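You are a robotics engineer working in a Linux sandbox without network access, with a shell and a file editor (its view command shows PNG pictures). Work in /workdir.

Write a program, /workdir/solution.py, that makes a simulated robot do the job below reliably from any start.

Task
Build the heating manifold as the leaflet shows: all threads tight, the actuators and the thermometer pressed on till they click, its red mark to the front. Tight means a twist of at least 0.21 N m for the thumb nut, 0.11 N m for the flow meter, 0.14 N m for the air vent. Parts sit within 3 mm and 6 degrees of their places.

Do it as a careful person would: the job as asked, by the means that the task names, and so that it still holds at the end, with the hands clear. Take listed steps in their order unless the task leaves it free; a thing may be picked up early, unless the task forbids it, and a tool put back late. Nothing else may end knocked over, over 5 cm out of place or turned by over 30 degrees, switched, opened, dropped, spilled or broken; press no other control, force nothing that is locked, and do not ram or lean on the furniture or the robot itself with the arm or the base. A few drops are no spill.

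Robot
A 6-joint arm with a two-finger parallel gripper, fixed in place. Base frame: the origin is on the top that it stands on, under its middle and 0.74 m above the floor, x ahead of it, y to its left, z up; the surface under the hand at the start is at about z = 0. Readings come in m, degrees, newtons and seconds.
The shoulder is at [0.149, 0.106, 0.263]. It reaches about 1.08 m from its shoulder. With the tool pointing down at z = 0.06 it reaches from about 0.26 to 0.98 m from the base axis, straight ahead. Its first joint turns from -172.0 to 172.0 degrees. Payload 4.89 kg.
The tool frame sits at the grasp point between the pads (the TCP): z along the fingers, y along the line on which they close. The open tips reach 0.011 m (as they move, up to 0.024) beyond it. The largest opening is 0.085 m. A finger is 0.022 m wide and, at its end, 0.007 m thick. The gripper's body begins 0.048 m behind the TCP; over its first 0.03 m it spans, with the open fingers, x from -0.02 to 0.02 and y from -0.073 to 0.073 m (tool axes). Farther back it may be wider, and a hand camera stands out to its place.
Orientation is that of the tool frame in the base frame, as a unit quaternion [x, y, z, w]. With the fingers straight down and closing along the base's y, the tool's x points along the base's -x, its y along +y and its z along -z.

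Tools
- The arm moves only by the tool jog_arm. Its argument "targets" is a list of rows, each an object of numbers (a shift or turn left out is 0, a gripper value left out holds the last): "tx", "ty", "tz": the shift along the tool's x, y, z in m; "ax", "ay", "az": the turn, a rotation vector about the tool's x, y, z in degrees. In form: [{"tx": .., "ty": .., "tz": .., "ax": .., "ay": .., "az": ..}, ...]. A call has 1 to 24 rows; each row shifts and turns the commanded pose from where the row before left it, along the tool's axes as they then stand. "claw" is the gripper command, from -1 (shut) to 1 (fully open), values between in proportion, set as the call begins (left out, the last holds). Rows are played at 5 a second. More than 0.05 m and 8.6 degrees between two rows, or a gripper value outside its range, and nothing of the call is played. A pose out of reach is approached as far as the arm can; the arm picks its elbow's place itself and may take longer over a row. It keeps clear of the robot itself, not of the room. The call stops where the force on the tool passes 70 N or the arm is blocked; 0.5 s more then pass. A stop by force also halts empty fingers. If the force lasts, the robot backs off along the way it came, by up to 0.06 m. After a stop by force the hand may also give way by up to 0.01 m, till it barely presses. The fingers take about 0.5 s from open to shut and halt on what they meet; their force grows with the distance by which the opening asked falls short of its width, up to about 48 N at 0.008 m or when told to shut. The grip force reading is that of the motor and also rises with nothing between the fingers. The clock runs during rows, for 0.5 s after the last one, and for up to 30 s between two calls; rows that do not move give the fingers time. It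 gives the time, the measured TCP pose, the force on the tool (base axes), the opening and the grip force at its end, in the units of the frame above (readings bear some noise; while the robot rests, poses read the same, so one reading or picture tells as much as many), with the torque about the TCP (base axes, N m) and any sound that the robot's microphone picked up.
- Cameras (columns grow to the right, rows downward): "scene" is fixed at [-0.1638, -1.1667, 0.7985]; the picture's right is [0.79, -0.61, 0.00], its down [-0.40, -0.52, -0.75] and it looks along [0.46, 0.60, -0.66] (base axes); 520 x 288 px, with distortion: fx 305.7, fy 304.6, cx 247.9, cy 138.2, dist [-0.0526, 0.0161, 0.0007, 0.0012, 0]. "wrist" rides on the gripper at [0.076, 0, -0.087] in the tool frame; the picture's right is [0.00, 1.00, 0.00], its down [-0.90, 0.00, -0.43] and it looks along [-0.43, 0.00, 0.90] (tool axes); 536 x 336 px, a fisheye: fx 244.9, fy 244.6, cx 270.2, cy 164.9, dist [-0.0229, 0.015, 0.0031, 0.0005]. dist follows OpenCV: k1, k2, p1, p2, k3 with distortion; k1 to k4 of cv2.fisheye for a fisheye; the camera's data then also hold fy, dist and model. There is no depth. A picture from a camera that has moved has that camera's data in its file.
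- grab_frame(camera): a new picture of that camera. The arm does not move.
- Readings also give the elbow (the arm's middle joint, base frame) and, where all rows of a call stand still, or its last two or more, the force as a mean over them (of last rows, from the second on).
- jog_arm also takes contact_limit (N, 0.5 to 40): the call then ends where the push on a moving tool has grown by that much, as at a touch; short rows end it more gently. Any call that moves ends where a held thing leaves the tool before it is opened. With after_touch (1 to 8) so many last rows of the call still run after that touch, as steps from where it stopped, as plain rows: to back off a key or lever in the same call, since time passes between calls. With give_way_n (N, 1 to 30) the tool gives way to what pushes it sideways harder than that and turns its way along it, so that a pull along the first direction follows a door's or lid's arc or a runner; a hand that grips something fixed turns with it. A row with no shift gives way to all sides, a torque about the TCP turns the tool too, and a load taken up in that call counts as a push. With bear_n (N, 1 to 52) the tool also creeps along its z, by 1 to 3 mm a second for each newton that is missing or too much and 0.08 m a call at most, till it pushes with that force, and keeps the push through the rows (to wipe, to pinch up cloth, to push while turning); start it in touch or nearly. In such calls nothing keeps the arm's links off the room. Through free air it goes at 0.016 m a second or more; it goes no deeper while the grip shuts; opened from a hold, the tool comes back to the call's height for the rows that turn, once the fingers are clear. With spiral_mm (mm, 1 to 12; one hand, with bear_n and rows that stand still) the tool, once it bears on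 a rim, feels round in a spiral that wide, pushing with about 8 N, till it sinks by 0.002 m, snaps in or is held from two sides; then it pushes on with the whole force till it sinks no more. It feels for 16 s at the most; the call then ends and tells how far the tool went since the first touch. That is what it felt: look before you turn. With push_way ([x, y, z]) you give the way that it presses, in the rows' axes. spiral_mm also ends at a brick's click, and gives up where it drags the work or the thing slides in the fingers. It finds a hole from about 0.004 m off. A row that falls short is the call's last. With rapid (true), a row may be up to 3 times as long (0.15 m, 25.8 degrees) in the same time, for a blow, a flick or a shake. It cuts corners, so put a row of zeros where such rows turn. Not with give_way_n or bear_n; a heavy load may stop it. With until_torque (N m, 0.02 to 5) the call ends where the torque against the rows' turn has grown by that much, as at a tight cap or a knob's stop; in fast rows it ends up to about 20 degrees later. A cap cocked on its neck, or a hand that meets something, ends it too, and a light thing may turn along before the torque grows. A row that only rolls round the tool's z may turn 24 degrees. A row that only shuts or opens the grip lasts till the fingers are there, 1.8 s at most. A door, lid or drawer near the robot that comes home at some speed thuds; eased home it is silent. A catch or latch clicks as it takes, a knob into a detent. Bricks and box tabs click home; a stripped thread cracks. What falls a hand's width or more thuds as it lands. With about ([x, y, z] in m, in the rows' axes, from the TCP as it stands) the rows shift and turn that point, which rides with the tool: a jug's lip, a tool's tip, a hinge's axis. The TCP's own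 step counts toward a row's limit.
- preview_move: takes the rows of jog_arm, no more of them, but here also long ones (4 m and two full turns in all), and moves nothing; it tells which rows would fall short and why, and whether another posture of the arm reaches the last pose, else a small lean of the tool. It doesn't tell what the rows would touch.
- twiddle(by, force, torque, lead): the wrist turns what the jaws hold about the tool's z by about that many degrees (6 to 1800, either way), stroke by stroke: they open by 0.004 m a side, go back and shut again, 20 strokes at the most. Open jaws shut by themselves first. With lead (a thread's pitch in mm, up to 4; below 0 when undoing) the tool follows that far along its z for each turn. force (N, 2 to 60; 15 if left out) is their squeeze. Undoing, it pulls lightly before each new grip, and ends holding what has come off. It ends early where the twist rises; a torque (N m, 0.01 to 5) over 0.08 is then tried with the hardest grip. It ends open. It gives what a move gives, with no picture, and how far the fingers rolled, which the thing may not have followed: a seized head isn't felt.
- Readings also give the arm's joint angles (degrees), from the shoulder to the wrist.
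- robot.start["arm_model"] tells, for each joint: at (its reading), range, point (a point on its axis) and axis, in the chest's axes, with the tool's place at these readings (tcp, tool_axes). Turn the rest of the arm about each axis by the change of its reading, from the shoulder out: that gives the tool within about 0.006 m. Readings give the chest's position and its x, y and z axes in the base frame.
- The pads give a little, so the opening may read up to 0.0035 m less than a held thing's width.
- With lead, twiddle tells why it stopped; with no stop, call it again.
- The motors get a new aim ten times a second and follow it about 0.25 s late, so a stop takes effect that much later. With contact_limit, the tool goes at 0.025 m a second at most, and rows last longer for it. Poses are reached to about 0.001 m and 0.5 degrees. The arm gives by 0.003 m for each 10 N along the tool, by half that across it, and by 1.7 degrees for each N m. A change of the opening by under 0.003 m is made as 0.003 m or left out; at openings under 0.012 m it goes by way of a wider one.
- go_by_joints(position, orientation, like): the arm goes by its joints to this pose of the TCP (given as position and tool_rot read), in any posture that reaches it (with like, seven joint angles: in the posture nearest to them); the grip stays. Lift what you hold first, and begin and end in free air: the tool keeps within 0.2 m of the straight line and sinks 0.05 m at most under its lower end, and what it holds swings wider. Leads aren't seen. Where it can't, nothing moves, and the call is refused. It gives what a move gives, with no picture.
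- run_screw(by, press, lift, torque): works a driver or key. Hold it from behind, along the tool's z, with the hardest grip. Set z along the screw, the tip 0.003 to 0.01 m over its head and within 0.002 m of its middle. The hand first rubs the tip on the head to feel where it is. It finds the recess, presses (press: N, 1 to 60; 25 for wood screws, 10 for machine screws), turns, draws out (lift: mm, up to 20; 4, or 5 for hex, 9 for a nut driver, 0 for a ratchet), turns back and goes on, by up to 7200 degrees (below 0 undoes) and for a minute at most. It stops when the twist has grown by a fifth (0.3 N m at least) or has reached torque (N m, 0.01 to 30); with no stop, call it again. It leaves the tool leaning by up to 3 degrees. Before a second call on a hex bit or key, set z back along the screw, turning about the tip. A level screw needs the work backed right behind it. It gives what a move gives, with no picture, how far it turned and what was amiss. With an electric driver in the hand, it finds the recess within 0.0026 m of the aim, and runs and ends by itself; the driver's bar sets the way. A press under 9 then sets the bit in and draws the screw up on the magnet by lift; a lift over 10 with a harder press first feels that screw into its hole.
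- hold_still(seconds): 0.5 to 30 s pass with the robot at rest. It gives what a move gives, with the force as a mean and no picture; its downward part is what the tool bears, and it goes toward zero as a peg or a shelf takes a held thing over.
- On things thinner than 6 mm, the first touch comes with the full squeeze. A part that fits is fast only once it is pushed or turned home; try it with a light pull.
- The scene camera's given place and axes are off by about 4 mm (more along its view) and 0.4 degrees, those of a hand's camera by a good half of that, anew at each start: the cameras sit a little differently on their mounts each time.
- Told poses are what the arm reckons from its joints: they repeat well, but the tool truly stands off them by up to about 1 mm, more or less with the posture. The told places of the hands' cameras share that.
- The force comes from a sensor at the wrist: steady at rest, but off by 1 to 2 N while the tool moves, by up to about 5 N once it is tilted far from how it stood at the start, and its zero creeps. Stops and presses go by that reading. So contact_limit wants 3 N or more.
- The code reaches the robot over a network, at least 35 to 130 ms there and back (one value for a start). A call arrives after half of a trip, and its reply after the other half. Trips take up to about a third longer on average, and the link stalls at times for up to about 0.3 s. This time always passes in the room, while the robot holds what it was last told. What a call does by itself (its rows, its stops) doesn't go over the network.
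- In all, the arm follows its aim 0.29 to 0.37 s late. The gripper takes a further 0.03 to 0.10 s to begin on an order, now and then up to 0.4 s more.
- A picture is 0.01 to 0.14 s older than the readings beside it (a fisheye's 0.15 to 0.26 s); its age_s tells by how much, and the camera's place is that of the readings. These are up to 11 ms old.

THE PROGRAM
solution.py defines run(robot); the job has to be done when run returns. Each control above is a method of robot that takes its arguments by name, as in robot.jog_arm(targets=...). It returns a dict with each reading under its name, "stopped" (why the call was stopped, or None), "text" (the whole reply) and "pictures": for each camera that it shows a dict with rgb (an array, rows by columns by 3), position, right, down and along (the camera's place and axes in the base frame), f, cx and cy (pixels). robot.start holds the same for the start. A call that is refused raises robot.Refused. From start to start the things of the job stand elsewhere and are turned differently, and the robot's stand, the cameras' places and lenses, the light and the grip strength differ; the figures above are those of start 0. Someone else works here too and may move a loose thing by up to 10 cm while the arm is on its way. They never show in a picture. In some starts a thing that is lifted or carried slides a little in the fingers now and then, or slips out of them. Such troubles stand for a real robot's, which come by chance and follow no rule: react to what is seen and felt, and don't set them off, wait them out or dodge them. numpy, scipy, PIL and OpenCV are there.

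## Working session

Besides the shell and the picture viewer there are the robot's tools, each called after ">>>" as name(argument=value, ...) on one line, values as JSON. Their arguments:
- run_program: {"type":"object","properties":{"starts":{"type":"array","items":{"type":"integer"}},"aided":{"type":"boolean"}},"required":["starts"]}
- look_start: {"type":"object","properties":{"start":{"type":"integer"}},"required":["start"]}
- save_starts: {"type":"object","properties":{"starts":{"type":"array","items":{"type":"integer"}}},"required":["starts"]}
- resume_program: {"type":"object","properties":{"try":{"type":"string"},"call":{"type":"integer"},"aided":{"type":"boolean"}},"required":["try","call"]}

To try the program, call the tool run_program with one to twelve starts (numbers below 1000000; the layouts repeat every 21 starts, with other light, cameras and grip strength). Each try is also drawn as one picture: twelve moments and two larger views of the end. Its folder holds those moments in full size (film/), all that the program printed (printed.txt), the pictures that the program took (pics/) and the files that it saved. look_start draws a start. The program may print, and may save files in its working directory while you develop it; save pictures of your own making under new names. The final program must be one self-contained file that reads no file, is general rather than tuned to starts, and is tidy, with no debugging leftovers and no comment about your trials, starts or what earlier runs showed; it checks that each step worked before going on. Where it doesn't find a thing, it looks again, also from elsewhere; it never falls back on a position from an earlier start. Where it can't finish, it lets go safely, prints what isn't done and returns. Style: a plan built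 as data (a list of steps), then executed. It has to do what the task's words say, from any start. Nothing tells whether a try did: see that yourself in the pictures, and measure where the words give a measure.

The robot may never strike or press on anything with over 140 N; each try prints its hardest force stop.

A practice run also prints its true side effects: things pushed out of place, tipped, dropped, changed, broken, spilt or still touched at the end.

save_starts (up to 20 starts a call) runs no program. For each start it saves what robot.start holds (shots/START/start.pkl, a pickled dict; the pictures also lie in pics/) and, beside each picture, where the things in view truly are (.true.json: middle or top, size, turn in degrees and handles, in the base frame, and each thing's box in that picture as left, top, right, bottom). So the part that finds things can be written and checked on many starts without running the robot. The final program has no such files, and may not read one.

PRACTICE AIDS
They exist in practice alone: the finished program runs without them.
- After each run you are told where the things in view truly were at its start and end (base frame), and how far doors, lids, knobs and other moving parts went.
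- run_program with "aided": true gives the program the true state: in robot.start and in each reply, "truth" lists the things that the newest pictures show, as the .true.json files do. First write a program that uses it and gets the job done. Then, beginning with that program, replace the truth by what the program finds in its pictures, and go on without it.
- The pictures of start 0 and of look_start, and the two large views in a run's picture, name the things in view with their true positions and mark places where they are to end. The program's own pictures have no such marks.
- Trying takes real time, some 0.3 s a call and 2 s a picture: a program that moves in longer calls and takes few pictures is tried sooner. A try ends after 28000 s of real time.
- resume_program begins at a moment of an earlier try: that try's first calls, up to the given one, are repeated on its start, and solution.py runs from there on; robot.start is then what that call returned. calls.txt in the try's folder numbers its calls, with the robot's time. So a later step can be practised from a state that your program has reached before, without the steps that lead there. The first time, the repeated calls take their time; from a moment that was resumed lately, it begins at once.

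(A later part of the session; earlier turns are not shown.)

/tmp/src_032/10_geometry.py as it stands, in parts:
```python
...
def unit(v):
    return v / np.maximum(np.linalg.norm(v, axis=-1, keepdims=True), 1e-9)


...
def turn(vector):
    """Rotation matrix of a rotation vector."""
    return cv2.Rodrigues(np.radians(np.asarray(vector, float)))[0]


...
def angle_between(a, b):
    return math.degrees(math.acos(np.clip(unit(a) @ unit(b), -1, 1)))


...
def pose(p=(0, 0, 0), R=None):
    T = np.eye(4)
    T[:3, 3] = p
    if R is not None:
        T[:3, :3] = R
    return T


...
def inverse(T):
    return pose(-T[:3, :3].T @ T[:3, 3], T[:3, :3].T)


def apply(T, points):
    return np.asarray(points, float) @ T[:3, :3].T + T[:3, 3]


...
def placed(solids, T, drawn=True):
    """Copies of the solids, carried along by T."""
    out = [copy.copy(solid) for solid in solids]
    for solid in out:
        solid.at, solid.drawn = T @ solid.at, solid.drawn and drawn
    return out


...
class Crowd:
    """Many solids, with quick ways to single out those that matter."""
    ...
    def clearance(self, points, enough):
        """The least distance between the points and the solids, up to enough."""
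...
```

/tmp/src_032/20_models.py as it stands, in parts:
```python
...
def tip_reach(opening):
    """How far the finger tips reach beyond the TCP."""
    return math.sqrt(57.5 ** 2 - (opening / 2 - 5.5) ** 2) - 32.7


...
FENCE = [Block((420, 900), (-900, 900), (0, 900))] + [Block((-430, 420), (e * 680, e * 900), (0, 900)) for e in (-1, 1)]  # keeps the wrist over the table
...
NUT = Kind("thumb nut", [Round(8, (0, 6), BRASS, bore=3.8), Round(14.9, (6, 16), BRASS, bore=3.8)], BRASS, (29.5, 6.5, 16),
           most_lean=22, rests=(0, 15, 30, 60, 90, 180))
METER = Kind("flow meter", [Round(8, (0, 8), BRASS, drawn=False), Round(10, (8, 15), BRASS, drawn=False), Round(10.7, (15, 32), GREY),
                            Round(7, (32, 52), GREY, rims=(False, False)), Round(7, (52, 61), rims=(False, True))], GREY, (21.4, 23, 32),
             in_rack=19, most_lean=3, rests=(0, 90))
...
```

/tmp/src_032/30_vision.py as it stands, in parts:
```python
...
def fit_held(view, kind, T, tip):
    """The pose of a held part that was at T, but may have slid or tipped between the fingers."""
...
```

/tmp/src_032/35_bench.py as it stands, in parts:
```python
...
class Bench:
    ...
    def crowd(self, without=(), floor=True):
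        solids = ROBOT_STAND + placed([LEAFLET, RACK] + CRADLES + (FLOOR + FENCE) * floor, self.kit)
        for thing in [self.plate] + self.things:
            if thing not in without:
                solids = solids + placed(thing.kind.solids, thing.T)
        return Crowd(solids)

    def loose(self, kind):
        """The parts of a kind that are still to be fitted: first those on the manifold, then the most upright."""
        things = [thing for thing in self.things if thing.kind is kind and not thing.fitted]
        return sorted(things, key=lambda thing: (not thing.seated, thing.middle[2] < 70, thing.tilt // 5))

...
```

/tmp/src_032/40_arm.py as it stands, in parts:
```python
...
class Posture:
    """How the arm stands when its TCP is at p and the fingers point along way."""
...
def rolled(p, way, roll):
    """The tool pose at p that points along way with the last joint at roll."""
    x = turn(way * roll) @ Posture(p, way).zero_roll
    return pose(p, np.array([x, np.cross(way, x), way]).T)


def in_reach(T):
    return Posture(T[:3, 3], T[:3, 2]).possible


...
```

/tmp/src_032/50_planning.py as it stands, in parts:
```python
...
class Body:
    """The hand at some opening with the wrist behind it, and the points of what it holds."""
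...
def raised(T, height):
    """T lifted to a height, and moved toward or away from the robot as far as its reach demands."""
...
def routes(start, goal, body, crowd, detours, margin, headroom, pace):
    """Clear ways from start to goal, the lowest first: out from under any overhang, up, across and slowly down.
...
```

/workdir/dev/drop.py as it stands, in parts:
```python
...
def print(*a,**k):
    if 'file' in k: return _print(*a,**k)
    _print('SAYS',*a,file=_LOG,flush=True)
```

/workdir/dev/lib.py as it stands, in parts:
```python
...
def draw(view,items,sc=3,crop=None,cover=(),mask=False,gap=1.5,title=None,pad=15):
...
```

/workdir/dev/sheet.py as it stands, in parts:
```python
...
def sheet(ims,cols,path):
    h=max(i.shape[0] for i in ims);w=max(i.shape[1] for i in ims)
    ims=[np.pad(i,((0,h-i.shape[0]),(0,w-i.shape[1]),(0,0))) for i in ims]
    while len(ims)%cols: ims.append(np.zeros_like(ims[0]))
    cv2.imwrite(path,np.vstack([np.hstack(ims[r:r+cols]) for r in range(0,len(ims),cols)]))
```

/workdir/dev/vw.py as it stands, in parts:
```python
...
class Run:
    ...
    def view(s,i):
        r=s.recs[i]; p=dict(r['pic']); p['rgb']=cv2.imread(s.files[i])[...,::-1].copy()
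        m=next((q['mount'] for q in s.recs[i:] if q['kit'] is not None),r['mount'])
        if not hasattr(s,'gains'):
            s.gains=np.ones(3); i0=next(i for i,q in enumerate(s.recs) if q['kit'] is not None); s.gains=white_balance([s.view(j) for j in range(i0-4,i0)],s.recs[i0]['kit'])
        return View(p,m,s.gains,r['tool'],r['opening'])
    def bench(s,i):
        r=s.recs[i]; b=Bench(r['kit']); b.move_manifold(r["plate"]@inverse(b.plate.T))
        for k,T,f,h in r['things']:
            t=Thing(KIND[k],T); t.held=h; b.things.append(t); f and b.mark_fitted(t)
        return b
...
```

```bash
cd /workdir; cat src/20_models.py; cat dev/show.py; cat dev/t2.py | head -60; tail -32 runs/032_start109/calls.txt | cut -c1-300
```

```text
# ---------------------------------------------------------------- the things
# The kit's frame lies on the table under the plate's middle, x to the back, y to the left.

def tip_reach(opening):
    """How far the finger tips reach beyond the TCP."""
    return math.sqrt(57.5 ** 2 - (opening / 2 - 5.5) ** 2) - 32.7


def hand_solids(opening, with_camera=True):
    """The hand in the tool frame. The outer link of each finger runs from its knuckle back to a knee."""
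    y, tip, bend = opening / 2, tip_reach(opening), math.radians(38.4 - 0.53 * opening)
    solids = [Block((-20, 20), (-38, 38), (-80, -48))]
    for s in (-1, 1):
        knuckle, knee = np.array([0, s * (y + 25.7), tip - 51]), np.array([0, s * (30.6 + 31.7 * math.cos(bend)), 31.7 * math.sin(bend) - 83.5])
        solids += [Block((-11, 11), (s * y, s * (y + 7.5)), (tip - 38, tip)),
                   Block((-7, 7), (s * y, s * (y + 13)), (tip - 38, tip - 6.5)),
                   Block((-19.5, 19.5), (s * y, s * (y + 16)), (-62, tip - 38)),
                   Block((-14, 14), (s * y, knuckle[1]), (tip - 60, tip - 42)),
                   Block((-15, 15), (-6.5, 6.5), (-53.5, 6), at=pose(knuckle, swing(Z, knuckle - knee))),
                   Block((-17, 17), (s * 20, knee[1] + s * 4), (-92, knee[2]))]
    if with_camera:
        solids += [Round(40, (-290, -78)), Block((62, 100), (-20, 20), (-120, -80)), Block((-58, -35), (-22, 22), (-128, -82))]
    return solids


BOARD_TOP, CRADLE_TOP, BAR_HEIGHT = 12.0, 35.0, 36.0
CIRCUITS = (25, -25, -75)
TABLE = Block((-430, 362), (-610, 630), (-30, 0))
BOARD = Block((-168, 168), (-430, 448), (0, BOARD_TOP))
FLOOR = [TABLE, Block((-170.5, 170.5), (-432.5, 450.5), (0, BOARD_TOP))]  # the board with its bevelled rim
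FENCE = [Block((420, 900), (-900, 900), (0, 900))] + [Block((-430, 420), (e * 680, e * 900), (0, 900)) for e in (-1, 1)]  # keeps the wrist over the table
RACK = Block((-150, 150), (-209.5, -181.5), (BOARD_TOP, 27), WOOD)
LEAFLET = Block((0, 130), (-200, 225), (0, 315), at=pose((175, 0, 0), turn(Y * 30)))
BERTHS = np.array([(7, 244.5, 47), (7, 324.5, 47)])
CRADLES = [Block((x + e * 102, x + e * 126), (y + a, y + b), (BOARD_TOP, top), WOOD)
           for x, y, z in BERTHS for e in (-1, 1) for a, b, top in ((-27, -19, z), (-19, 19, CRADLE_TOP), (19, 27, z))]
ROBOT_STAND = [Block((-100, 152), (-219, 132), (64, 102)), Round(105, (0, 64)), Round(30, (100, 900), at=pose((-60, -180, 0)))]


def plate_solids():
    solids = [Block((-94.5, 94.5), (-150, 150), (BOARD_TOP, 16), GREY)]
    for e, paint in ((-1, BLUE), (1, RED)):
        solids += [Block((e * 77, e * 91.3), (-30, 30), (16, 16.01), paint),
                   Block((-71.8, 71.8), (e * 103.2, e * 144.8), (16, 41.2), GREY),
                   Block((-26, 26), (e * 103.2, e * 127), (41.2, 61.3), GREY),
                   Round(3.9, (61.3, 97), GREY, at=pose((0, e * 115, 0)))]
        for f in (-1, 1):
            solids += [Block((e * 63.8, e * 72.1), (f * 103.2, f * 127), (41.2, 52.6), paint),
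                       Block((e * 24, e * 31.4), (f * 136.4, f * 145), (41.2, 51), paint),
                       Block((e * 58.5, e * 66), (f * 136.4, f * 145), (41.2, 51), paint)]
    return solids


def bar_solids(paint, first_port, other_ports):
    """A bar lies along x with its union toward +x."""
    lengthwise = pose((0, 0, 18), turn(Y * 90))
    solids = [Block((-135, 135), (-18, 18), (3, 33)), Block((-135, 135), (-15, 15), (0, BAR_HEIGHT), GREY),
              Block((-86.5, 86.5), (-18.05, 18.05), (14.1, 21.9), paint),
              Round(14, (135, 161), BRASS, drawn=False, at=lengthwise), Round(12, (-141, -135), BRASS, drawn=False, at=lengthwise)]
    solids += [Block((x - 1.7, x + 1.7), (-15.05, 15.05), (30, BAR_HEIGHT + 0.05), paint) for x in (-98.4, 96.3)]
    solids += placed(first_port, pose((75, 0, BAR_HEIGHT)))
    for x in CIRCUITS:
        solids += placed(other_ports, pose((x, 0, BAR_HEIGHT))) + placed(OUTLET, pose((x, 0, 0)))
    return solids


class Kind:
    """A sort of part, in a frame at the middle of its foot.

    The fingers close along its y, on the stretch hold = (width, from z, to z). symmetry is the least
    turn about z that leaves it alike (0: any); a reversible part is the same upside down. marks are
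    regions whose colour tells which way round it lies. It is gripped by asking for squeeze less than its
    width, fitted with the hand leaning by most_lean at the most, and may be put down at the tilts in rests."""

    def __init__(self, name, solids, paint, hold, symmetry=0, reversible=False, in_rack=None, marks=(), squeeze=9, most_lean=62, rests=(0,)):
        self.name, self.solids, self.paint, self.hold = name, solids, paint, hold
        self.symmetry, self.reversible, self.in_rack = symmetry, reversible, in_rack
        self.squeeze, self.most_lean, self.rests = squeeze, most_lean, rests
        self.skin = skin_of(solids, 5)
        low, high = self.skin.min(0), self.skin.max(0)
        self.long = high[0] - low[0] > 100
        self.middle = np.array([0, 0, (max(low[2], 0) + high[2]) / 2])
        self.radius = np.linalg.norm(self.skin - self.middle, axis=1).max()
        self.halo = Block(*zip(low - 4, high + 4)).skin(np.prod(high - low + 8) ** (1 / 3) / 10)
        self.probes = np.vstack([self.halo] + [apply(s.at, (s.low + s.high) / 4 + s.skin(12) / 2) for s in solids if s.paint in (RED, BLUE)]
                                + [mark.skin(3) for mark in marks])
        self.paints = np.array([solid.paint for solid in solids] + [paint])


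PLATE = Kind("base plate", plate_solids(), GREY, None, symmetry=360)
BOSS = [Round(11.1, (0, 10), BRASS, bore=8.8)]
VALVE = [Round(14.3, (0, 10), BRASS), Round(12.2, (10, 12), BRASS, rims=(False, True)), Round(1.5, (12, 15), GREY, drawn=False)]
OUTLET = [Round(15, (-8, 0), BRASS, drawn=False), Round(13.2, (-18, -8), BRASS, rims=(True, False))]
UNION = [Block((146, 158), (-7, 7), (14, 24))]
POCKET = [Round(8.9, (0, 15.7), BRASS, bore=5.5)]
FLOW_BAR = Kind("flow bar", bar_solids(RED, POCKET, BOSS), GREY, (36, 13, 33), symmetry=360, marks=UNION, rests=(0, 35, 122))
RETURN_BAR = Kind("return bar", bar_solids(BLUE, BOSS, VALVE), GREY, (36, 13, 33), symmetry=360, marks=UNION, rests=(0, 35, 122))
BARS = (FLOW_BAR, RETURN_BAR)
UNDERSIDE = [Underside((-63.9, 63.9), (-12, 12), (8, 8), GREY), Round(4.1, (7.99, 8), GREY, rims=(True, False)),
             Underside((-67, -64), (-12, 12), (0, 0)), Underside((64, 67), (-12, 12), (0, 0))]
STRAP = Kind("clamp strap", [Block((-67, 67), (-12, 12), (12.5, 12.5), GREY), Round(4.1, (12.5, 12.51), GREY, rims=(False, True)),
                             Block((-67, 67), (-12, 12), (8, 12.4), GREY, drawn=False)] + UNDERSIDE
             + [Block((e * 64, e * 67), (-12, 12), (0, 8), drawn=False) for e in (-1, 1)], GREY, (24, 3, 12.5), symmetry=180, rests=(0, 35, 60, 180))
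NUT = Kind("thumb nut", [Round(8, (0, 6), BRASS, bore=3.8), Round(14.9, (6, 16), BRASS, bore=3.8)], BRASS, (29.5, 6.5, 16),
           most_lean=22, rests=(0, 15, 30, 60, 90, 180))
METER = Kind("flow meter", [Round(8, (0, 8), BRASS, drawn=False), Round(10, (8, 15), BRASS, drawn=False), Round(10.7, (15, 32), GREY),
                            Round(7, (32, 52), GREY, rims=(False, False)), Round(7, (52, 61), rims=(False, True))], GREY, (21.4, 23, 32),
             in_rack=19, most_lean=3, rests=(0, 90))
LOCK_RING = Kind("lock ring", [Round(15, (0, 22), RED, bore=12.3)], RED, (30, 7, 22), reversible=True, squeeze=5, rests=(0, 15, 90))
VENT = Kind("air vent", [Round(8, (0, 8), BRASS), Round(10.3, (8, 16), BRASS, drawn=False), Round(15, (16, 47.6), BRASS),
                         Round(12.8, (47.6, 50), BRASS, rims=(False, True)), Round(4.3, (50, 58), GREY)], BRASS, (30, 31, 47.6),
            in_rack=19, most_lean=3, rests=(0, 90))
THERMOMETER = Kind("thermometer", [Round(3.6, (0, 12), GREY), Round(16.2, (12, 14.5), GREY, rims=(True, False)), Round(20, (14.5, 25)),
                                   Round(18.6, (24, 25.2), GREY, rims=(False, True)), Round(1.5, (25, 25.4), rims=(False, True))], GREY, (40, 16, 25.2),
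                   symmetry=360, in_rack=15, most_lean=22, rests=(44, 60, 75, 180))
ADAPTER = Kind("adapter ring", [Round(21.6, (0, 3), GREY, bore=14.9), Round(17.4, (3, 12), GREY, bore=14.9)], GREY, (34.8, 4.5, 12),
               squeeze=5, most_lean=22, rests=(0, 15, 30, 45, 60, 70, 180))
RINGS = (LOCK_RING, ADAPTER)
ACTUATOR = Kind("valve actuator", [Round(21.7, (0, 16), GREY), Round(21.7, (16, 43), GREY, rims=(False, False)),
                                   Round(19.2, (43, 47.4), GREY, rims=(False, True)), Round(8.6, (47.4, 50.6), BLUE)], GREY, (43.4, 26, 43),
                most_lean=52, rests=(0, 15, 90))
# show.py run view... : raw views (crop centre) side by side
from vw import *
R=Run(sys.argv[1]); ims=[]
for i in map(int,sys.argv[2:]):
    v=R.view(i); im=cv2.resize(v.rgb[...,::-1],None,fx=1.5,fy=1.5,interpolation=cv2.INTER_CUBIC); cv2.putText(im,'%d %s'%(i,R.recs[i]['who'][-30:]),(3,14),0,0.5,(0,255,255),1); ims.append(im)
sheet(ims,2,'../v/s0.png')
from t1 import *
def parts(S,T):
    e=np.concatenate([[0.0]*3]+[o.matches(np.zeros(len(o.points)),0.7)[1] for o in S._outlines(T,2)]).mean()
    return '%.2f/%.2f'%(2*S.score(T)-e,e)
def both(v,k,Q,sc,pad=6):
    a=draw(v,[(k.solids,Q)],sc=sc,crop='auto',gap=2.5,pad=pad); w=copy.copy(v); w.rgb=np.uint8(np.clip(v.paints@np.array([[255,0,0],[0,0,255],[220,220,0],[150,150,150]]),0,255))
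    return np.hstack([a,draw(w,[(k.solids,Q)],sc=sc,crop='auto',gap=2.5,pad=pad)])
if __name__=='__main__':
  ims=[]
  for n in (0,1,4,18):
    s=load(n);K,M=cal[n];T=truths(s); V=[mkview(r,M) for r in s[1:10]]; b=Bench(K); o=b.crowd(floor=False); out=[]
    for k,P in [(METER,K@flat(x,-195,19)) for x in(-120,0)]+[(VENT,K@flat(60,-195,19))]:
        S=Sighting(V,k,P,o); Q=S.fit(P,(3,3,0,0,0,3*k.long),(4,2.5)); out.append('%s %s'%(k.name[:6],parts(S,Q)))
        if k is METER: ims+=[both(v,k,Q,3.5) for v in S.views]
    print(n,out)
  sheet(ims,4,'../v/s0.png')
150 425.3 s twiddle
151 426.6 s jog_arm
152 428.4 s jog_arm
153 428.4 s grab_frame
154 428.6 s preview_move
155 431.1 s jog_arm
156 432.2 s jog_arm
157 432.3 s grab_frame
158 433.2 s preview_move
159 437.0 s jog_arm
160 437.0 s grab_frame
161 438.7 s preview_move
162 443.2 s jog_arm
163 443.3 s grab_frame
164 445.7 s preview_move
165 450.2 s jog_arm
166 450.3 s grab_frame
167 453.7 s jog_arm
168 456.1 s jog_arm
169 457.2 s jog_arm
170 459.2 s jog_arm
171 460.5 s jog_arm
172 461.9 s jog_arm
173 462.1 s preview_move
174 467.6 s jog_arm
175 473.2 s jog_arm
176 476.9 s jog_arm
177 479.9 s jog_arm
178 481.2 s jog_arm
179 482.5 s jog_arm
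180 499.6 s jog_arm
181 501.3 s jog_arm
```

```bash
cd /workdir/dev; export OMP_NUM_THREADS=1 OPENBLAS_NUM_THREADS=1; cat > e.py <<'E'
from vw import *
R=Run('032_start109'); b=R.bench(len(R.recs)-1); K=b.kit
way=-unit(np.array([12.6,23.2,14.8])); 
T=rolled(apply(K,(250.2,397.5,44.6)),K[:3,:3]@way,-140)
print(T.round(2), angle_between(T[:3,2],-Z))
body=Body(18.5); crowd=b.crowd()
for h in (0,50,100,200,300):
    P=raised(T,T[2,3]+h); print(h,apply(inverse(K),P[:3,3]).round(),body.clearance(P,crowd,50), body.clearance(P,Crowd(placed(FENCE,K)),50), in_reach(P))
print(apply(inverse(K),Posture(T[:3,3],T[:3,2]).links).round())
R=Run('032_start99'); ims=[]
for i in (42,43,48,52,53,54):
    r=R.recs[i]; v=R.view(i); print(i,r['who'],None if r['in_hand'] is None else r['in_hand'][:3,3].round(1))
    if r['in_hand'] is None: continue
    T0=v.tool@pose((0,0,47.7),r['in_hand'][:3,:3]); T=fit_held(v,METER,v.tool@r['in_hand'],tip_reach(21.4))
    print((inverse(v.tool)@T)[:3,3].round(1))
    ims.append(np.hstack([draw(v,[(METER.solids,Q)],sc=4,crop=(220,110,320,250) if 0 else 'auto',gap=2.5,pad=25)[:400,:300] for Q in (T0,)])); ims.append(draw(v,[(METER.solids,T)],sc=4,crop='auto',gap=2.5,pad=25)[:400,:300])
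sheet(ims,4,'../v/s0.png')
E
python e.py; cat t1.py | head -40; sed -n 1,60p ../src/35_bench.py
```

```text
[[ 8.8000e-01 -2.4000e-01 -4.2000e-01  5.6985e+02]
 [-4.8000e-01 -4.2000e-01 -7.7000e-01 -1.2214e+02]
 [ 1.0000e-02  8.7000e-01 -4.9000e-01  4.4550e+01]
 [ 0.0000e+00  0.0000e+00  0.0000e+00  1.0000e+00]] 60.72544701530436
0 [250. 397.  45.] 9.053795849383903 9.053795849383903 True
50 [250. 397.  95.] 9.053795849383903 9.053795849383903 True
100 [250. 397. 145.] 9.053795849383903 9.053795849383903 True
200 [250. 397. 245.] 9.053795849383903 9.053795849383903 True
300 [250. 397. 345.] 9.053795849383903 9.053795849383903 True
[[351. 583. 163.]
 [310. 588. 191.]
 [268. 593. 218.]
 [260. 526. 218.]
 [252. 460. 218.]]
42 insert [-0.3  0.  47.7]
[-7.9  1.2 49. ]
43 insert [-7.9  1.2 49. ]
[-8.   1.2 48.7]
48 insert [-0.3  0.  48.3]
[-1.3  1.2 49.1]
52 insert [-0.1  0.  47.4]
[ 5.2  1.8 43.2]
53 insert [ 5.2  1.8 43.2]
[ 4.9  1.9 42.8]
54 insert [ 4.9  1.9 42.8]
[ 5.3  1.3 45.4]
from data import *
WANT={FLOW_BAR:1,RETURN_BAR:1,STRAP:2,NUT:2,METER:3,LOCK_RING:3,VENT:1,THERMOMETER:1,ADAPTER:3,ACTUATOR:3}
def report(b,T,only_bad=True):
    out=[]
    for th in b.things:
        c=[t for t in T if t['name']==th.kind.name]; mid=th.middle
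        if th.kind in(FLOW_BAR,RETURN_BAR): mid=apply(th.T,(10,0,17))
        t=min(c,key=lambda t:np.linalg.norm(np.array(t['centre'])*1000-mid)) if c else None
        d=np.linalg.norm(np.array(t['centre'])*1000-mid) if t else 99
        out.append('%s %.2f %s'%(th.kind.name[:6] if th.kind is not FLOW_BAR else 'fbar',getattr(th,'score',0),('d%.0f'%d+(' t%.0f/%.0f'%(th.tilt,t['tilt']) if th.tilt>2 or t['tilt']>2 else '')) if d<25 else str(np.round(apply(inverse(b.kit),mid)).astype(int))+' t%.0f'%th.tilt))
    return out
if __name__=='__main__':
  for n in map(int,sys.argv[1:]):
    s=load(n);K,M=cal[n];T=truths(s); t0=time.time()
    P=find_plate([mkview(s[0])]); t1=time.time()
    V=[mkview(r,M) for r in s[1:10]]; b=Bench(K); b.search(V,WANT)
    print(n,"plate",None if P is None else np.round(np.r_[(inverse(K)@P)[:2,3],heading((inverse(K)@P)[:3,0])],1),"%.1f %.1f"%(t1-t0,time.time()-t1),len(b.things),[k.name for k in WANT if sum(t.kind is k for t in b.things)<WANT[k]],"min",[(k.name[:7],round(float(min([t.score for t in b.things if t.kind is k]+[1])),2)) for k in (FLOW_BAR,METER,VENT)]," | ".join(x for x in report(b,T) if not(x[-2:] in("d0","d1","d2") or " t0" in x[-3:])))
# ---------------------------------------------------------------- what lies where

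SURE, FAIRLY_SURE, LIKELY = 0.7, 0.61, 0.55
ALL_FREE = (3, 3, 1.5, 6, 6, 6)


class Thing:
    """A part at the pose T. score tells how well the pictures bore that out."""

    def __init__(self, kind, T, score=1.0):
        self.kind, self.T, self.score = kind, T, score
        self.seated = self.fitted = False

    @property
    def middle(self):
        return apply(self.T, self.kind.middle)

    @property
    def tilt(self):
        return angle_between(self.T[:3, 2], Z)


def leeway(kind):
    """The bars mirror what is around them, which lowers their scores."""
    return 0.08 * (kind in BARS)


def both_ways(kind, places):
    return places + [place @ flat(0, 0, 0, 180) for place in places if kind.symmetry == 360]


def examine(method, views, kind, place, others):
    """The score and pose that a method of Bench finds for a part near place."""
    sighting = Sighting(views, kind, place @ pose(-kind.middle), others)
    return method(sighting, place) if sighting.views else (0.0, place)


def find_plate(views):
    """The bare plate's pose on the table, or None."""
    chart = Chart(views, [unexplained(view, ROBOT_STAND) for view in views], np.eye(4), ((-300, 1100), (-1100, 1100)), 25, 8)
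    best = (0.43, None)
    for place in chart.best(chart.shapes(PLATE), 5, 80, 80):
        place = shifted(place, -Z * chart.height)
        sighting = Sighting(views, PLATE, place, Crowd(ROBOT_STAND))
        for T in both_ways(PLATE, [sighting.sweep(place, 36)]):
            T = sighting.fit(T, (3, 3, 0, 0, 0, 2), (3, 2))
            best = max(best, (sighting.score_by_edges(T), T), key=lambda pair: pair[0])
    return best[1]


class Bench:
    """The kit, and the parts that have been found on and around it."""

    def __init__(self, kit):
        self.kit = kit
        self.plate, self.manifold = Thing(PLATE, kit), PLATE
        self.built, self.things, self.barred = [self.plate], [], []
        self.move_manifold(np.eye(4))

    def mark_fitted(self, thing):
```

View /workdir/v/s0.png

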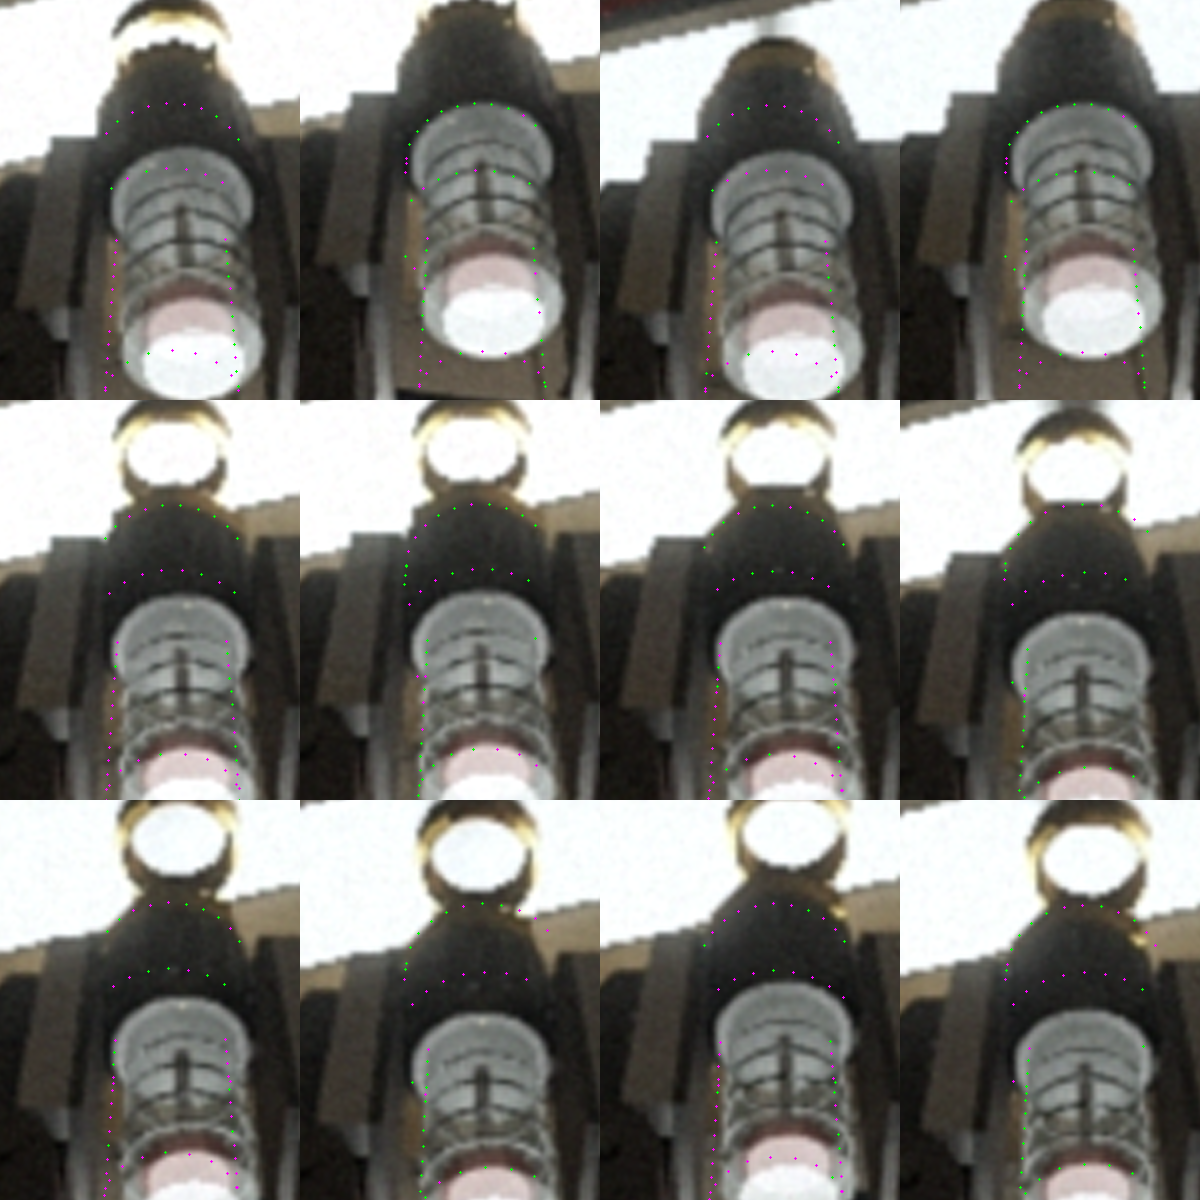

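```bash
cd /workdir; sed -n 60,347p src/35_bench.py
```

```text
    def mark_fitted(self, thing):
        thing.fitted = True
        self.built.append(thing)
        self.manifold = Kind("manifold", self.manifold.solids + placed(thing.kind.solids, inverse(self.plate.T) @ thing.T), GREY, None, 360)
        self.move_manifold(np.eye(4))

    def move_manifold(self, change):
        change = flat(change[0, 3], change[1, 3], 0, heading(change[:3, 0]))
        for thing in self.built:
            thing.T = change @ thing.T
        self.supports = Crowd(placed([BOARD, RACK] + CRADLES, self.kit) + placed(self.manifold.solids, self.plate.T))

    def track_manifold(self, view, host, held):
        """Corrects the manifold's pose, by all that shows of it and then by one part of it. Tells whether it showed well."""
        def sighting(kind, T, without):
            return Sighting([view], kind, T, Crowd(self.crowd(without + [held], floor=False).solids + placed(held.kind.solids, held.T)))

        whole = sighting(self.manifold, self.plate.T, self.built)
        starts = whole.likeliest(self.plate.T, lattice((-6, 6), (-6, 6), (0, 0)), 2) + [self.plate.T]
        T = max((whole.fit(start, (1.5, 1.5, 0, 0, 0, 0.5), (3, 2)) for start in starts), key=whole.edge_match)
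        self.move_manifold(T @ inverse(self.plate.T))
        self.move_manifold(sighting(host.kind, host.T, [host]).fit(host.T, (0.5, 0.5, 0, 0, 0, 0.1), (2,)) @ inverse(host.T))
        return whole.edge_match(T) > 0.4

    def relocate_manifold(self, views):
        """Looks for the manifold up to a hand's width from where it was."""
        sighting = Sighting(views, self.manifold, self.plate.T, Crowd(ROBOT_STAND), most=1)
        T = sighting.sweep(self.plate.T, 105)
        if sighting.edge_match(T) > 0.45:
            self.move_manifold(T @ inverse(self.plate.T))

    def allows(self, T):
        """Whether the arm reaches a tool pose, and has not failed to get to one much like it."""
        return reachable(T) and not any(alike(shifted(T, Z * (B - T)[2, 3]), B, 20, 14) for B in self.barred)

    def crowd(self, without=(), floor=True):
        solids = ROBOT_STAND + placed([LEAFLET, RACK] + CRADLES + (FLOOR + FENCE) * floor, self.kit)
        for thing in [self.plate] + self.things:
            if thing not in without:
                solids = solids + placed(thing.kind.solids, thing.T)
        return Crowd(solids)

    def loose(self, kind):
        """The parts of a kind that are still to be fitted: first those on the manifold, then the most upright."""
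        things = [thing for thing in self.things if thing.kind is kind and not thing.fitted]
        return sorted(things, key=lambda thing: (not thing.seated, thing.middle[2] < 70, thing.tilt // 5))

    def missing(self, wanted):
        return Counter(wanted) - Counter(thing.kind for thing in self.things)

    def ground(self, points):
        """The height of what lies under each point of a part."""
        return self.supports.tops(points, max(points[:, 2].mean() + 8, RACK.high[2] + 1))

    def is_handy(self, point):
        """Whether a point lies well within the table and the arm's reach."""
        return np.all(np.abs(apply(inverse(self.kit), point)[:2] - (-25, 0)) <= (276, 501)) and Posture(point * (1, 1, 0) + Z * 40, -Z).strain == 0

    def free_spots(self, radius, crowd):
        """Frames over level places with room for a part and the hand, the best first."""
        spots = apply(self.kit, np.mgrid[-300:260:25, -500:510:25, 0:1].reshape(3, -1).T)
        heights = np.array([self.supports.tops(spots + turn(Z * a) @ X * (radius + 15), 30) for a in range(0, 360, 30)])
        spots[:, 2] = heights[0]
        room = np.minimum(crowd.room(spots + Z * 10) - radius, 70)
        costs = 0.1 * np.abs(np.linalg.norm((spots - SHOULDER)[:, :2], axis=1) - 480) + 0.08 * np.linalg.norm(spots - self.kit[:3, 3], axis=1) - room
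        good = (np.ptp(heights, axis=0) == 0) & (room > 20)
        return [pose(spot + Z * 15) for spot in spots[good][np.argsort(costs[good])] if self.is_handy(spot)]

    def free_berths(self, crowd):
        """Frames over the empty cradles and the plate's empty slots, with x along them."""
        frames = [self.kit @ pose(berth + Z * 15) for berth in BERTHS] + [self.plate.T @ flat(x, 0, 70, 90) for x in (45, -45)]
        return [frame for frame in frames if crowd.room(frame[None, :3, 3]) > 20]

    def in_cradle(self, T):
        """Whether a bar at T is upright and lies along one of the cradles."""
        T = inverse(self.kit) @ T
        return T[2, 2] > 0.99 and abs(T[0, 0]) > 0.98 and np.abs(BERTHS[:, 1] - T[1, 3]).min() < 27

    def resting(self, kind, T):
        """T, raised or lowered till the part stands on what is under it, in the rack or in its cradle."""
        x, y = apply(inverse(self.kit), T[:3, 3])[:2]
        if T[2, 2] > 0.99 and kind.in_rack and RACK.distance(np.array([x, y, 20])) < 0:
            return shifted(T, Z * (kind.in_rack - T[2, 3]))
        if kind in BARS and self.in_cradle(T):
            return shifted(T, Z * (CRADLE_TOP - T[2, 3]))
        points = apply(T, kind.skin)
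        return shifted(T, Z * np.max(self.ground(points) - points[:, 2]))

    def righted(self, kind, T):
        """Where a part that was let go at a tilt comes to stand."""
        points = apply(T, kind.skin)
        foot = points[points[:, 2] < points[:, 2].min() + 0.5].mean(0)
        return self.resting(kind, pose(foot, swing(T[:3, 2], Z)) @ shifted(T, -foot))

    def _laid(self, sighting, R, point, roughly=False):
        """The part turned by R and resting with its middle on the line of sight through a point; roughly, on what is under most of its foot."""
        kind, eye = sighting.kind, sighting.views[0].eye
        for _ in range(2):
            T = pose(point - R @ kind.middle, R)
            points = apply(T, kind.skin)
            foot = points[points[:, 2] < points[:, 2].min() + 4]
            height = point[2] + np.median(self.ground(foot)) - foot[:, 2].min() if roughly else apply(self.resting(kind, T), kind.middle)[2]
            point = eye + (point - eye) * (height - eye[2]) / (point[2] - eye[2])
        return pose(point - R @ kind.middle, R)

    def _oddness(self, kind, T, others):
        """How much speaks against a part resting at T, other than upright."""
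        points, tilt = apply(T, kind.skin), angle_between(T[:3, 2], Z)
        gap = others.clearance(points, 3)
        sunk = 0.02 * np.clip(-gap - 4, 0, 8)
        if min(tilt, 180 - tilt) < (3 if kind.long else 12):
            return 0.15 + sunk
        heights, out = points[:, 2] - self.ground(points), points - apply(T, kind.middle)
        feet = out[heights < heights.min() + 2] @ unit(T[:3, 2] * (1, 1, 0))
        propped = np.ptp(self.ground(points + 5 * unit(out))) > 0 or gap < 3
        steady = propped or feet.min() < 3 and feet.max() > -3
        rolled_over = kind.long * abs(T[2, 1]) * (0.4 + 0.6 * abs(T[2, 2]))
        return 0.012 * np.clip(abs(heights.min()) - 1.2, 0, 6) + 0.1 * (not steady) + 0.15 * rolled_over + sunk

    def upright(self, sighting, place, least=0.5):
        """The score and pose of a part that stands upright with its middle showing near place."""
        kind, R, spin = sighting.kind, place[:3, :3] @ turn(Y * 180 * (place[2, 2] < 0)), 5 * sighting.kind.long
        match, T = sighting.align(self._laid(sighting, swing(R[:, 2], Z) @ R, place[:3, 3]), 16)
        if match < least:
            return 0.0, T
        T = sighting.fit(self.resting(kind, T), (6, 6, 0, 0, 0, spin), (5, 3))
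        T = sighting.settle(self.resting(kind, T), (3, 3, 0, 0, 0, spin), 9)
        T = sighting.fit(self.resting(kind, T), (3, 3, 0, 0, 0, spin), (2.5,))
        in_rack = kind.in_rack and abs(T[2, 3] - kind.in_rack) < 0.1
        return sighting.score(T) + (0.08 if in_rack else 0.02), T

    def _rough_poses(self, sighting, level, point):
        """The few tilted poses around a point that suit a part best at a glance."""
        kind = sighting.kind
        if kind.long:
            turns = [level[:3, :3] @ turn(v * side) for v in (Y * 6, Y * 14, X * 15, X * 35, X * 65, X * 90) for side in (-1, 1)]
        else:
            turns = [turn(Z * a) @ turn(Y * tilt) for tilt in np.arange(22.5, 91 if kind.reversible else 160, 22.5)
                     for a in spread(0, 360, 18 if tilt == 90 else 30 / math.sin(math.radians(tilt)))]
        rough = sorted((sighting.align(self._laid(sighting, R, point, not kind.long), 10) for R in turns), key=lambda pair: -pair[0])
        rough = [sighting.likeliest(T, 1.5 * lattice((-4, 4), (-4, 4), (0, 0)), 1)[0] for match, T in rough[:20] if match > 0.45]
        return sorted(rough, key=sighting.score)[-5:]

    def any_way(self, sighting, place):
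        """As upright, for a part that may lie any way up, perhaps as place is turned."""
        kind, (score, level) = sighting.kind, self.upright(sighting, place, 0.25)
        middle, found = pose(kind.middle), []

        def note(T, doubt=None):
            doubt = self._oddness(kind, T, sighting.others) if doubt is None else doubt
            found.append((sighting.score_by_edges(T) - doubt, doubt, T))

        if score <= 0.3 * kind.long:
            return score, level
        if not kind.reversible:
            T = sighting.align(self._laid(sighting, level[:3, :3] @ turn(Y * 180), place[:3, 3]), 12)[1]
            T = sighting.settle(self.resting(kind, T), (3, 3, 0, 0, 0, 5 * kind.long), 14)
            note(sighting.fit(self.resting(kind, T), (3, 3, 0, 0, 0, 5 * kind.long), (2.5,)), 0)
        starts = [level, place @ inverse(middle)] + self._rough_poses(sighting, level, (place + level @ middle)[:3, 3] / 2)
        for T in starts + [T @ pose(2 * kind.middle, turn(X * 180)) for T in starts[:2] if kind.long]:
            T = sighting.fit(T, ALL_FREE, (5, 3, 2))
            laid = sighting.likeliest(self._laid(sighting, T[:3, :3], apply(T, kind.middle)), lattice((-4, 4), (-4, 4), (0, 0)), 1)[0]
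            note(sighting.fit(T, ALL_FREE, (3, 2)))
            note(sighting.fit(laid, (3, 3, 0.3, 6, 6, 6), (3, 2)))
        leaders = []
        for merit, _, T in sorted(found, key=lambda entry: -entry[0]):
            if merit > 0.35 and not any(np.linalg.norm((T - L) @ middle[:, 3]) < 2 and angle_between(T[:3, 2], L[:3, 2]) < 8 for L in leaders):
                leaders.append(T)
        for T, way in itertools.product(leaders[:3], (0 * X, X, -X, Y, -Y)):  # a fit may have caught on the wrong one of two close edges
            T = T @ middle @ pose(R=turn(way * (9, 2 if kind.long else 9, 0))) @ inverse(middle)
            note(sighting.fit(sighting.likeliest(T, lattice((-3, 3), (-3, 3), (-3, 3)), 1)[0], ALL_FREE, (3, 2)))
        note(level, sighting.score(level) - score)
        _, doubt, T = max(found, key=lambda entry: entry[0])
        return sighting.score(T) - doubt, T @ pose(2 * kind.middle, turn(Y * 180)) if kind.reversible and T[2, 2] < 0 else T

    def cradled(self, sighting, place):
        """As upright, for a bar in a cradle."""
        score, T = self.upright(sighting, place, 0.25) if self.in_cradle(place) else (0.0, place)
        return score * self.in_cradle(T), T

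    def tumbled(self, sighting, place):
        """As upright, for a bar that may lie on any of its sides, perhaps propped up.

        The nearest view gives the line that it lies on, the others its height; then it is tried all ways round on that line."""
        kind, R, point = sighting.kind, turn(Z * heading(place[:3, 0])), place[:3, 3]
        nearest, axis = Sighting(sighting.views, kind, place, sighting.others, most=1), pose(Z * BAR_HEIGHT / 2)
        starts, beside = [place @ pose(-kind.middle)], lattice((-2, 2), (-16, 16), (0, 0)) * (20, 1.5, 0) @ R.T
        for roll in range(0, 180, 30):
            rests = (self._laid(sighting, R @ turn(Y * pitch) @ turn(X * roll), point) for pitch in range(-16, 17, 4))
            T = min(rests, key=lambda T: apply(T, kind.middle)[2])
            starts += [nearest.likeliest(nudged(T, np.r_[0, 0, 0, Z * yaw]), beside, 1)[0] for yaw in range(-12, 13, 2)]

        def slid(T, depth):
            shifts = lattice((-20, 20), (-depth, depth))[:, None] @ np.array([3 * T[:3, 0], 4 * unit(point - nearest.views[0].eye)])
            return sighting.fit(sighting.likeliest(T, shifts[:, 0], 1)[0], (3, 3, 3, 6, 6, 6), (6, 4, 2))

        T = max((slid(T, 9 * (len(sighting.views) > 1)) for T in sorted(starts, key=nearest.edge_match)[-6:]), key=sighting.edge_match)
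        alikes = (T @ axis @ pose(R=turn(Z * yaw) @ turn(X * roll)) @ inverse(axis) for yaw in (0, 180) for roll in range(0, 360, 30))
        T = max((slid(T, 0) for T in alikes), key=sighting.score_by_edges)
        return sighting.score_by_edges(T), T

    def still_tumbled(self, sighting, place):
        """As tumbled, for a bar that was seen lying at place: it takes a clearly better fit to overrule that."""
        score, T = self.tumbled(sighting, place)
        kept = sighting.fit(place @ pose(-sighting.kind.middle), (3, 3, 3, 6, 6, 6), (6, 4, 2))
        return (score, T) if score > sighting.score_by_edges(kept) + 0.13 else (sighting.score_by_edges(kept), kept)

    def sits(self, thing, places, views, enough):
        """Whether the views show a part at one of some places on the manifold. If so, it is noted there."""
        sighting = Sighting(views, thing.kind, places[0], self.crowd(without=[thing], floor=False))
        fits = [sighting.fit(T, (1.5, 1.5, 0, 0, 0, thing.kind.long), reaches) for T in places for reaches in ((4, 2.5), (7, 4, 2.5))]
        T = max(fits, key=sighting.score)
        thing.score = sighting.score(T)
        thing.seated = thing.score > enough - leeway(thing.kind)
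        if thing.seated:
            thing.T = T
        return thing.seated

    def newcomer(self, kind, changes):
        """The point at which a view of changes shows something new of a part's colour, in a list that may be empty."""
        points = []
        for view in changes:
            _, most, _, pixel = cv2.minMaxLoc(cv2.GaussianBlur(view.paints[..., kind.paint] * view.usable, (0, 0), 6))
            rays = view.rays([pixel])
            depth = first_hit(self.crowd().solids, view.eye, rays)[0][0]
            points += [view.eye + depth * rays[0]] * bool(most > 0.25 and depth < 600)
        return points

    def is_bare(self, thing, T, changes):
        """Whether a view of changes shows that nothing has come to where the part would be at T."""
        sighting = Sighting(changes, thing.kind, T, self.crowd(without=[thing], floor=False))
        return bool(sighting.views) and sighting.alike_share(T) > 0.55

    def refresh(self, thing, views):
        """Fits a loose part anew. False if the views don't show it there."""
        kind, others = thing.kind, self.crowd(without=[thing], floor=False)
        if thing.seated:
            there = self.sits(thing, [thing.T], views, LIKELY - 0.1)
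        else:
            method = self.any_way if kind not in BARS else self.cradled if self.in_cradle(thing.T) else self.still_tumbled
            thing.score, T = examine(method, views, kind, thing.T @ pose(kind.middle), others)
            there = thing.score > LIKELY - leeway(kind) - 0.1 * (np.linalg.norm(apply(T, kind.middle) - thing.middle) < 4)
            thing.T = T if there else thing.T
        if there and kind in BARS and thing.tilt < 20:
            thing.T = Sighting(views, kind, thing.T, others).right_way_round(thing.T)
        if there and kind is THERMOMETER:
            thing.T = next((T for T in (toward_mark(view, thing.T) for view in views[::-1]) if T is not None), thing.T)
        return there

    def search(self, views, wanted, extent=((-425, 357), (-605, 625))):
        """Adds the parts that the views show, up to the wanted number of each kind. Tells whether there were any."""
        small, found, known = [kind for kind in wanted if not kind.long], [], len(self.things)
        for kinds, method, enough, levels in ((BARS, self.cradled, LIKELY, (70,)), (BARS, self.tumbled, LIKELY, (70, 35)),
                                              ((STRAP,), self.any_way, LIKELY, (20,)),
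                                              (small, self.upright, SURE, (8, 20, 45)), (small, self.any_way, LIKELY, (8, 20, 45))):
            missing = self.missing(wanted)
            kinds = [kind for kind in kinds if missing[kind]]
            if not kinds or not views:
                continue
            others, doubtful, found = self.crowd(floor=False), found, []
            weights = [unexplained(view, others.solids, view.looks_on(TABLE, self.kit)) for view in views]
            levels += (70, 95) * any(view.of_changes for view in views)
            charts = [Chart(views, weights, self.kit, extent, z, 4, crisp=not kinds[0].long) for z in dict.fromkeys(levels)]
            for kind in kinds:
                if kind.long:
                    places = sum((chart.best(chart.shapes(kind), missing[kind] + 2, kind.radius) for chart in charts), [])
                    places = places if method == self.tumbled else both_ways(kind, places)
                else:
                    count = sum(missing[other] for other in kinds if other.paint == kind.paint) + (14 if method == self.upright else 7)
                    places = charts[0].best(np.vstack([chart.spots(kind.paint) for chart in charts]), count)
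                places += [T @ pose(kind.middle) for score, T, other in doubtful
                           if other is kind and score > LIKELY - leeway(kind) and self._has_room(kind, T)][:missing[kind]]
                found += [examine(method, views, kind, place, others) + (kind,) for place in places]
            found.sort(key=lambda entry: -entry[0])
            for score, T, kind in found:
                if score > enough - leeway(kind) and self.missing(wanted)[kind] and self._has_room(kind, T):
                    self.things.append(Thing(kind, T, score))
        return len(self.things) > known

    def _has_room(self, kind, T):
        """Whether a part at T would be clear of those already known. A ring or a strap may straddle a fitted part."""
        core = apply(T, kind.middle + 0.6 * (kind.skin - kind.middle))
        for thing in self.things:
            crowd = Crowd(placed(thing.kind.solids, thing.T))
            straddles = kind in (*RINGS, STRAP) and thing.fitted and thing.kind is not kind and crowd.clearance(apply(T, kind.skin), 0) > -3
            if not straddles and crowd.clearance(core, 1) < 0:
                return False
        return Crowd(placed(PLATE.solids, self.plate.T)).clearance(core, 1) > -2
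```

```bash
cd /workdir/dev; export OMP_NUM_THREADS=1 OPENBLAS_NUM_THREADS=1; cat > e.py <<'E'
from vw import *
R=Run('032_start109'); b=R.bench(len(R.recs)-1); K=b.kit
nut=min(b.loose(NUT),key=lambda t:t.T[2,3]); nut.T=K@pose((227,355,12),turn(Y*30))
for lean in (58,60,62):
  for hd in (-121,-118.5,-116):
    way=turn(Z*hd)@turn(Y*(180-lean))@Z
    T=rolled(apply(K,(250.2,397.5,44.6)),way,-140)
    body=Body(18.5); crowd=b.crowd(); goal=rolled(apply(K,(200,330,180)),-Z,-60)
    det=[directly, functools.partial(by_way_of, apply(K, -40 * X))]
    print(lean,hd,way.round(2),round(body.clearance(T,crowd,50),1),[len(list(routes(T,goal,body,crowd,det,m,70,46))) for m in (15,5)])
E
python e.py; grep -h "^  hold\|^  took\|^STEP" ../runs/0{2[5-9],3[0-2]}_*/log.txt | awk '/^STEP/{k=$3 $4} /took/{gsub(/[][,]/,""); x=$8;z=$10;first=1} /^  hold/{gsub(/[][,]/,""); if(first){n[k]++; dx=$2-x; dz=$4-z; if(dx*dx>9||dz*dz>16||$6>5) printf "%s dx %.1f dz %.1f lean %s %s %s %s %s\n",k,dx,dz,$6,$8,$9,$10,$12}; first=0} END{for(k in n) print k,n[k]}' | grep -v "bar\|strap" | sort | awk '{print}' | grep -i "meter\|vent" | head -60
```

```text
58 -121 [-0.44 -0.73 -0.53] 3.9 [0, 0]
58 -118.5 [-0.4  -0.75 -0.53] 11.7 [0, 14]
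58 -116 [-0.37 -0.76 -0.53] 13.6 [14, 14]
60 -121 [-0.45 -0.74 -0.5 ] 1.7 [0, 0]
60 -118.5 [-0.41 -0.76 -0.5 ] 9.6 [0, 14]
60 -116 [-0.38 -0.78 -0.5 ] 13.4 [14, 14]
62 -121 [-0.45 -0.76 -0.47] -0.4 [0, 0]
62 -118.5 [-0.42 -0.78 -0.47] 7.7 [0, 14]
62 -116 [-0.39 -0.79 -0.47] 12.8 [14, 14]
airvent 54
flowmeter 179
flowmeter dx -7.6 dz 1.3 lean 0.2 truth   
flowmeter dx 3.3 dz 1.5 lean 0.7 3.8 -1.0 10.1 1/1
flowmeter dx 3.5 dz 0.9 lean 0.5 -102.3 -220.2 -85.4 0/0
flowmeter dx 5.3 dz -4.2 lean 0.4 truth   
thermometercpu 51
thermometercpu dx -0.5 dz -0.5 lean 6.6 truth   
thermometercpu dx 0.2 dz -0.1 lean 19.4 truth   
```

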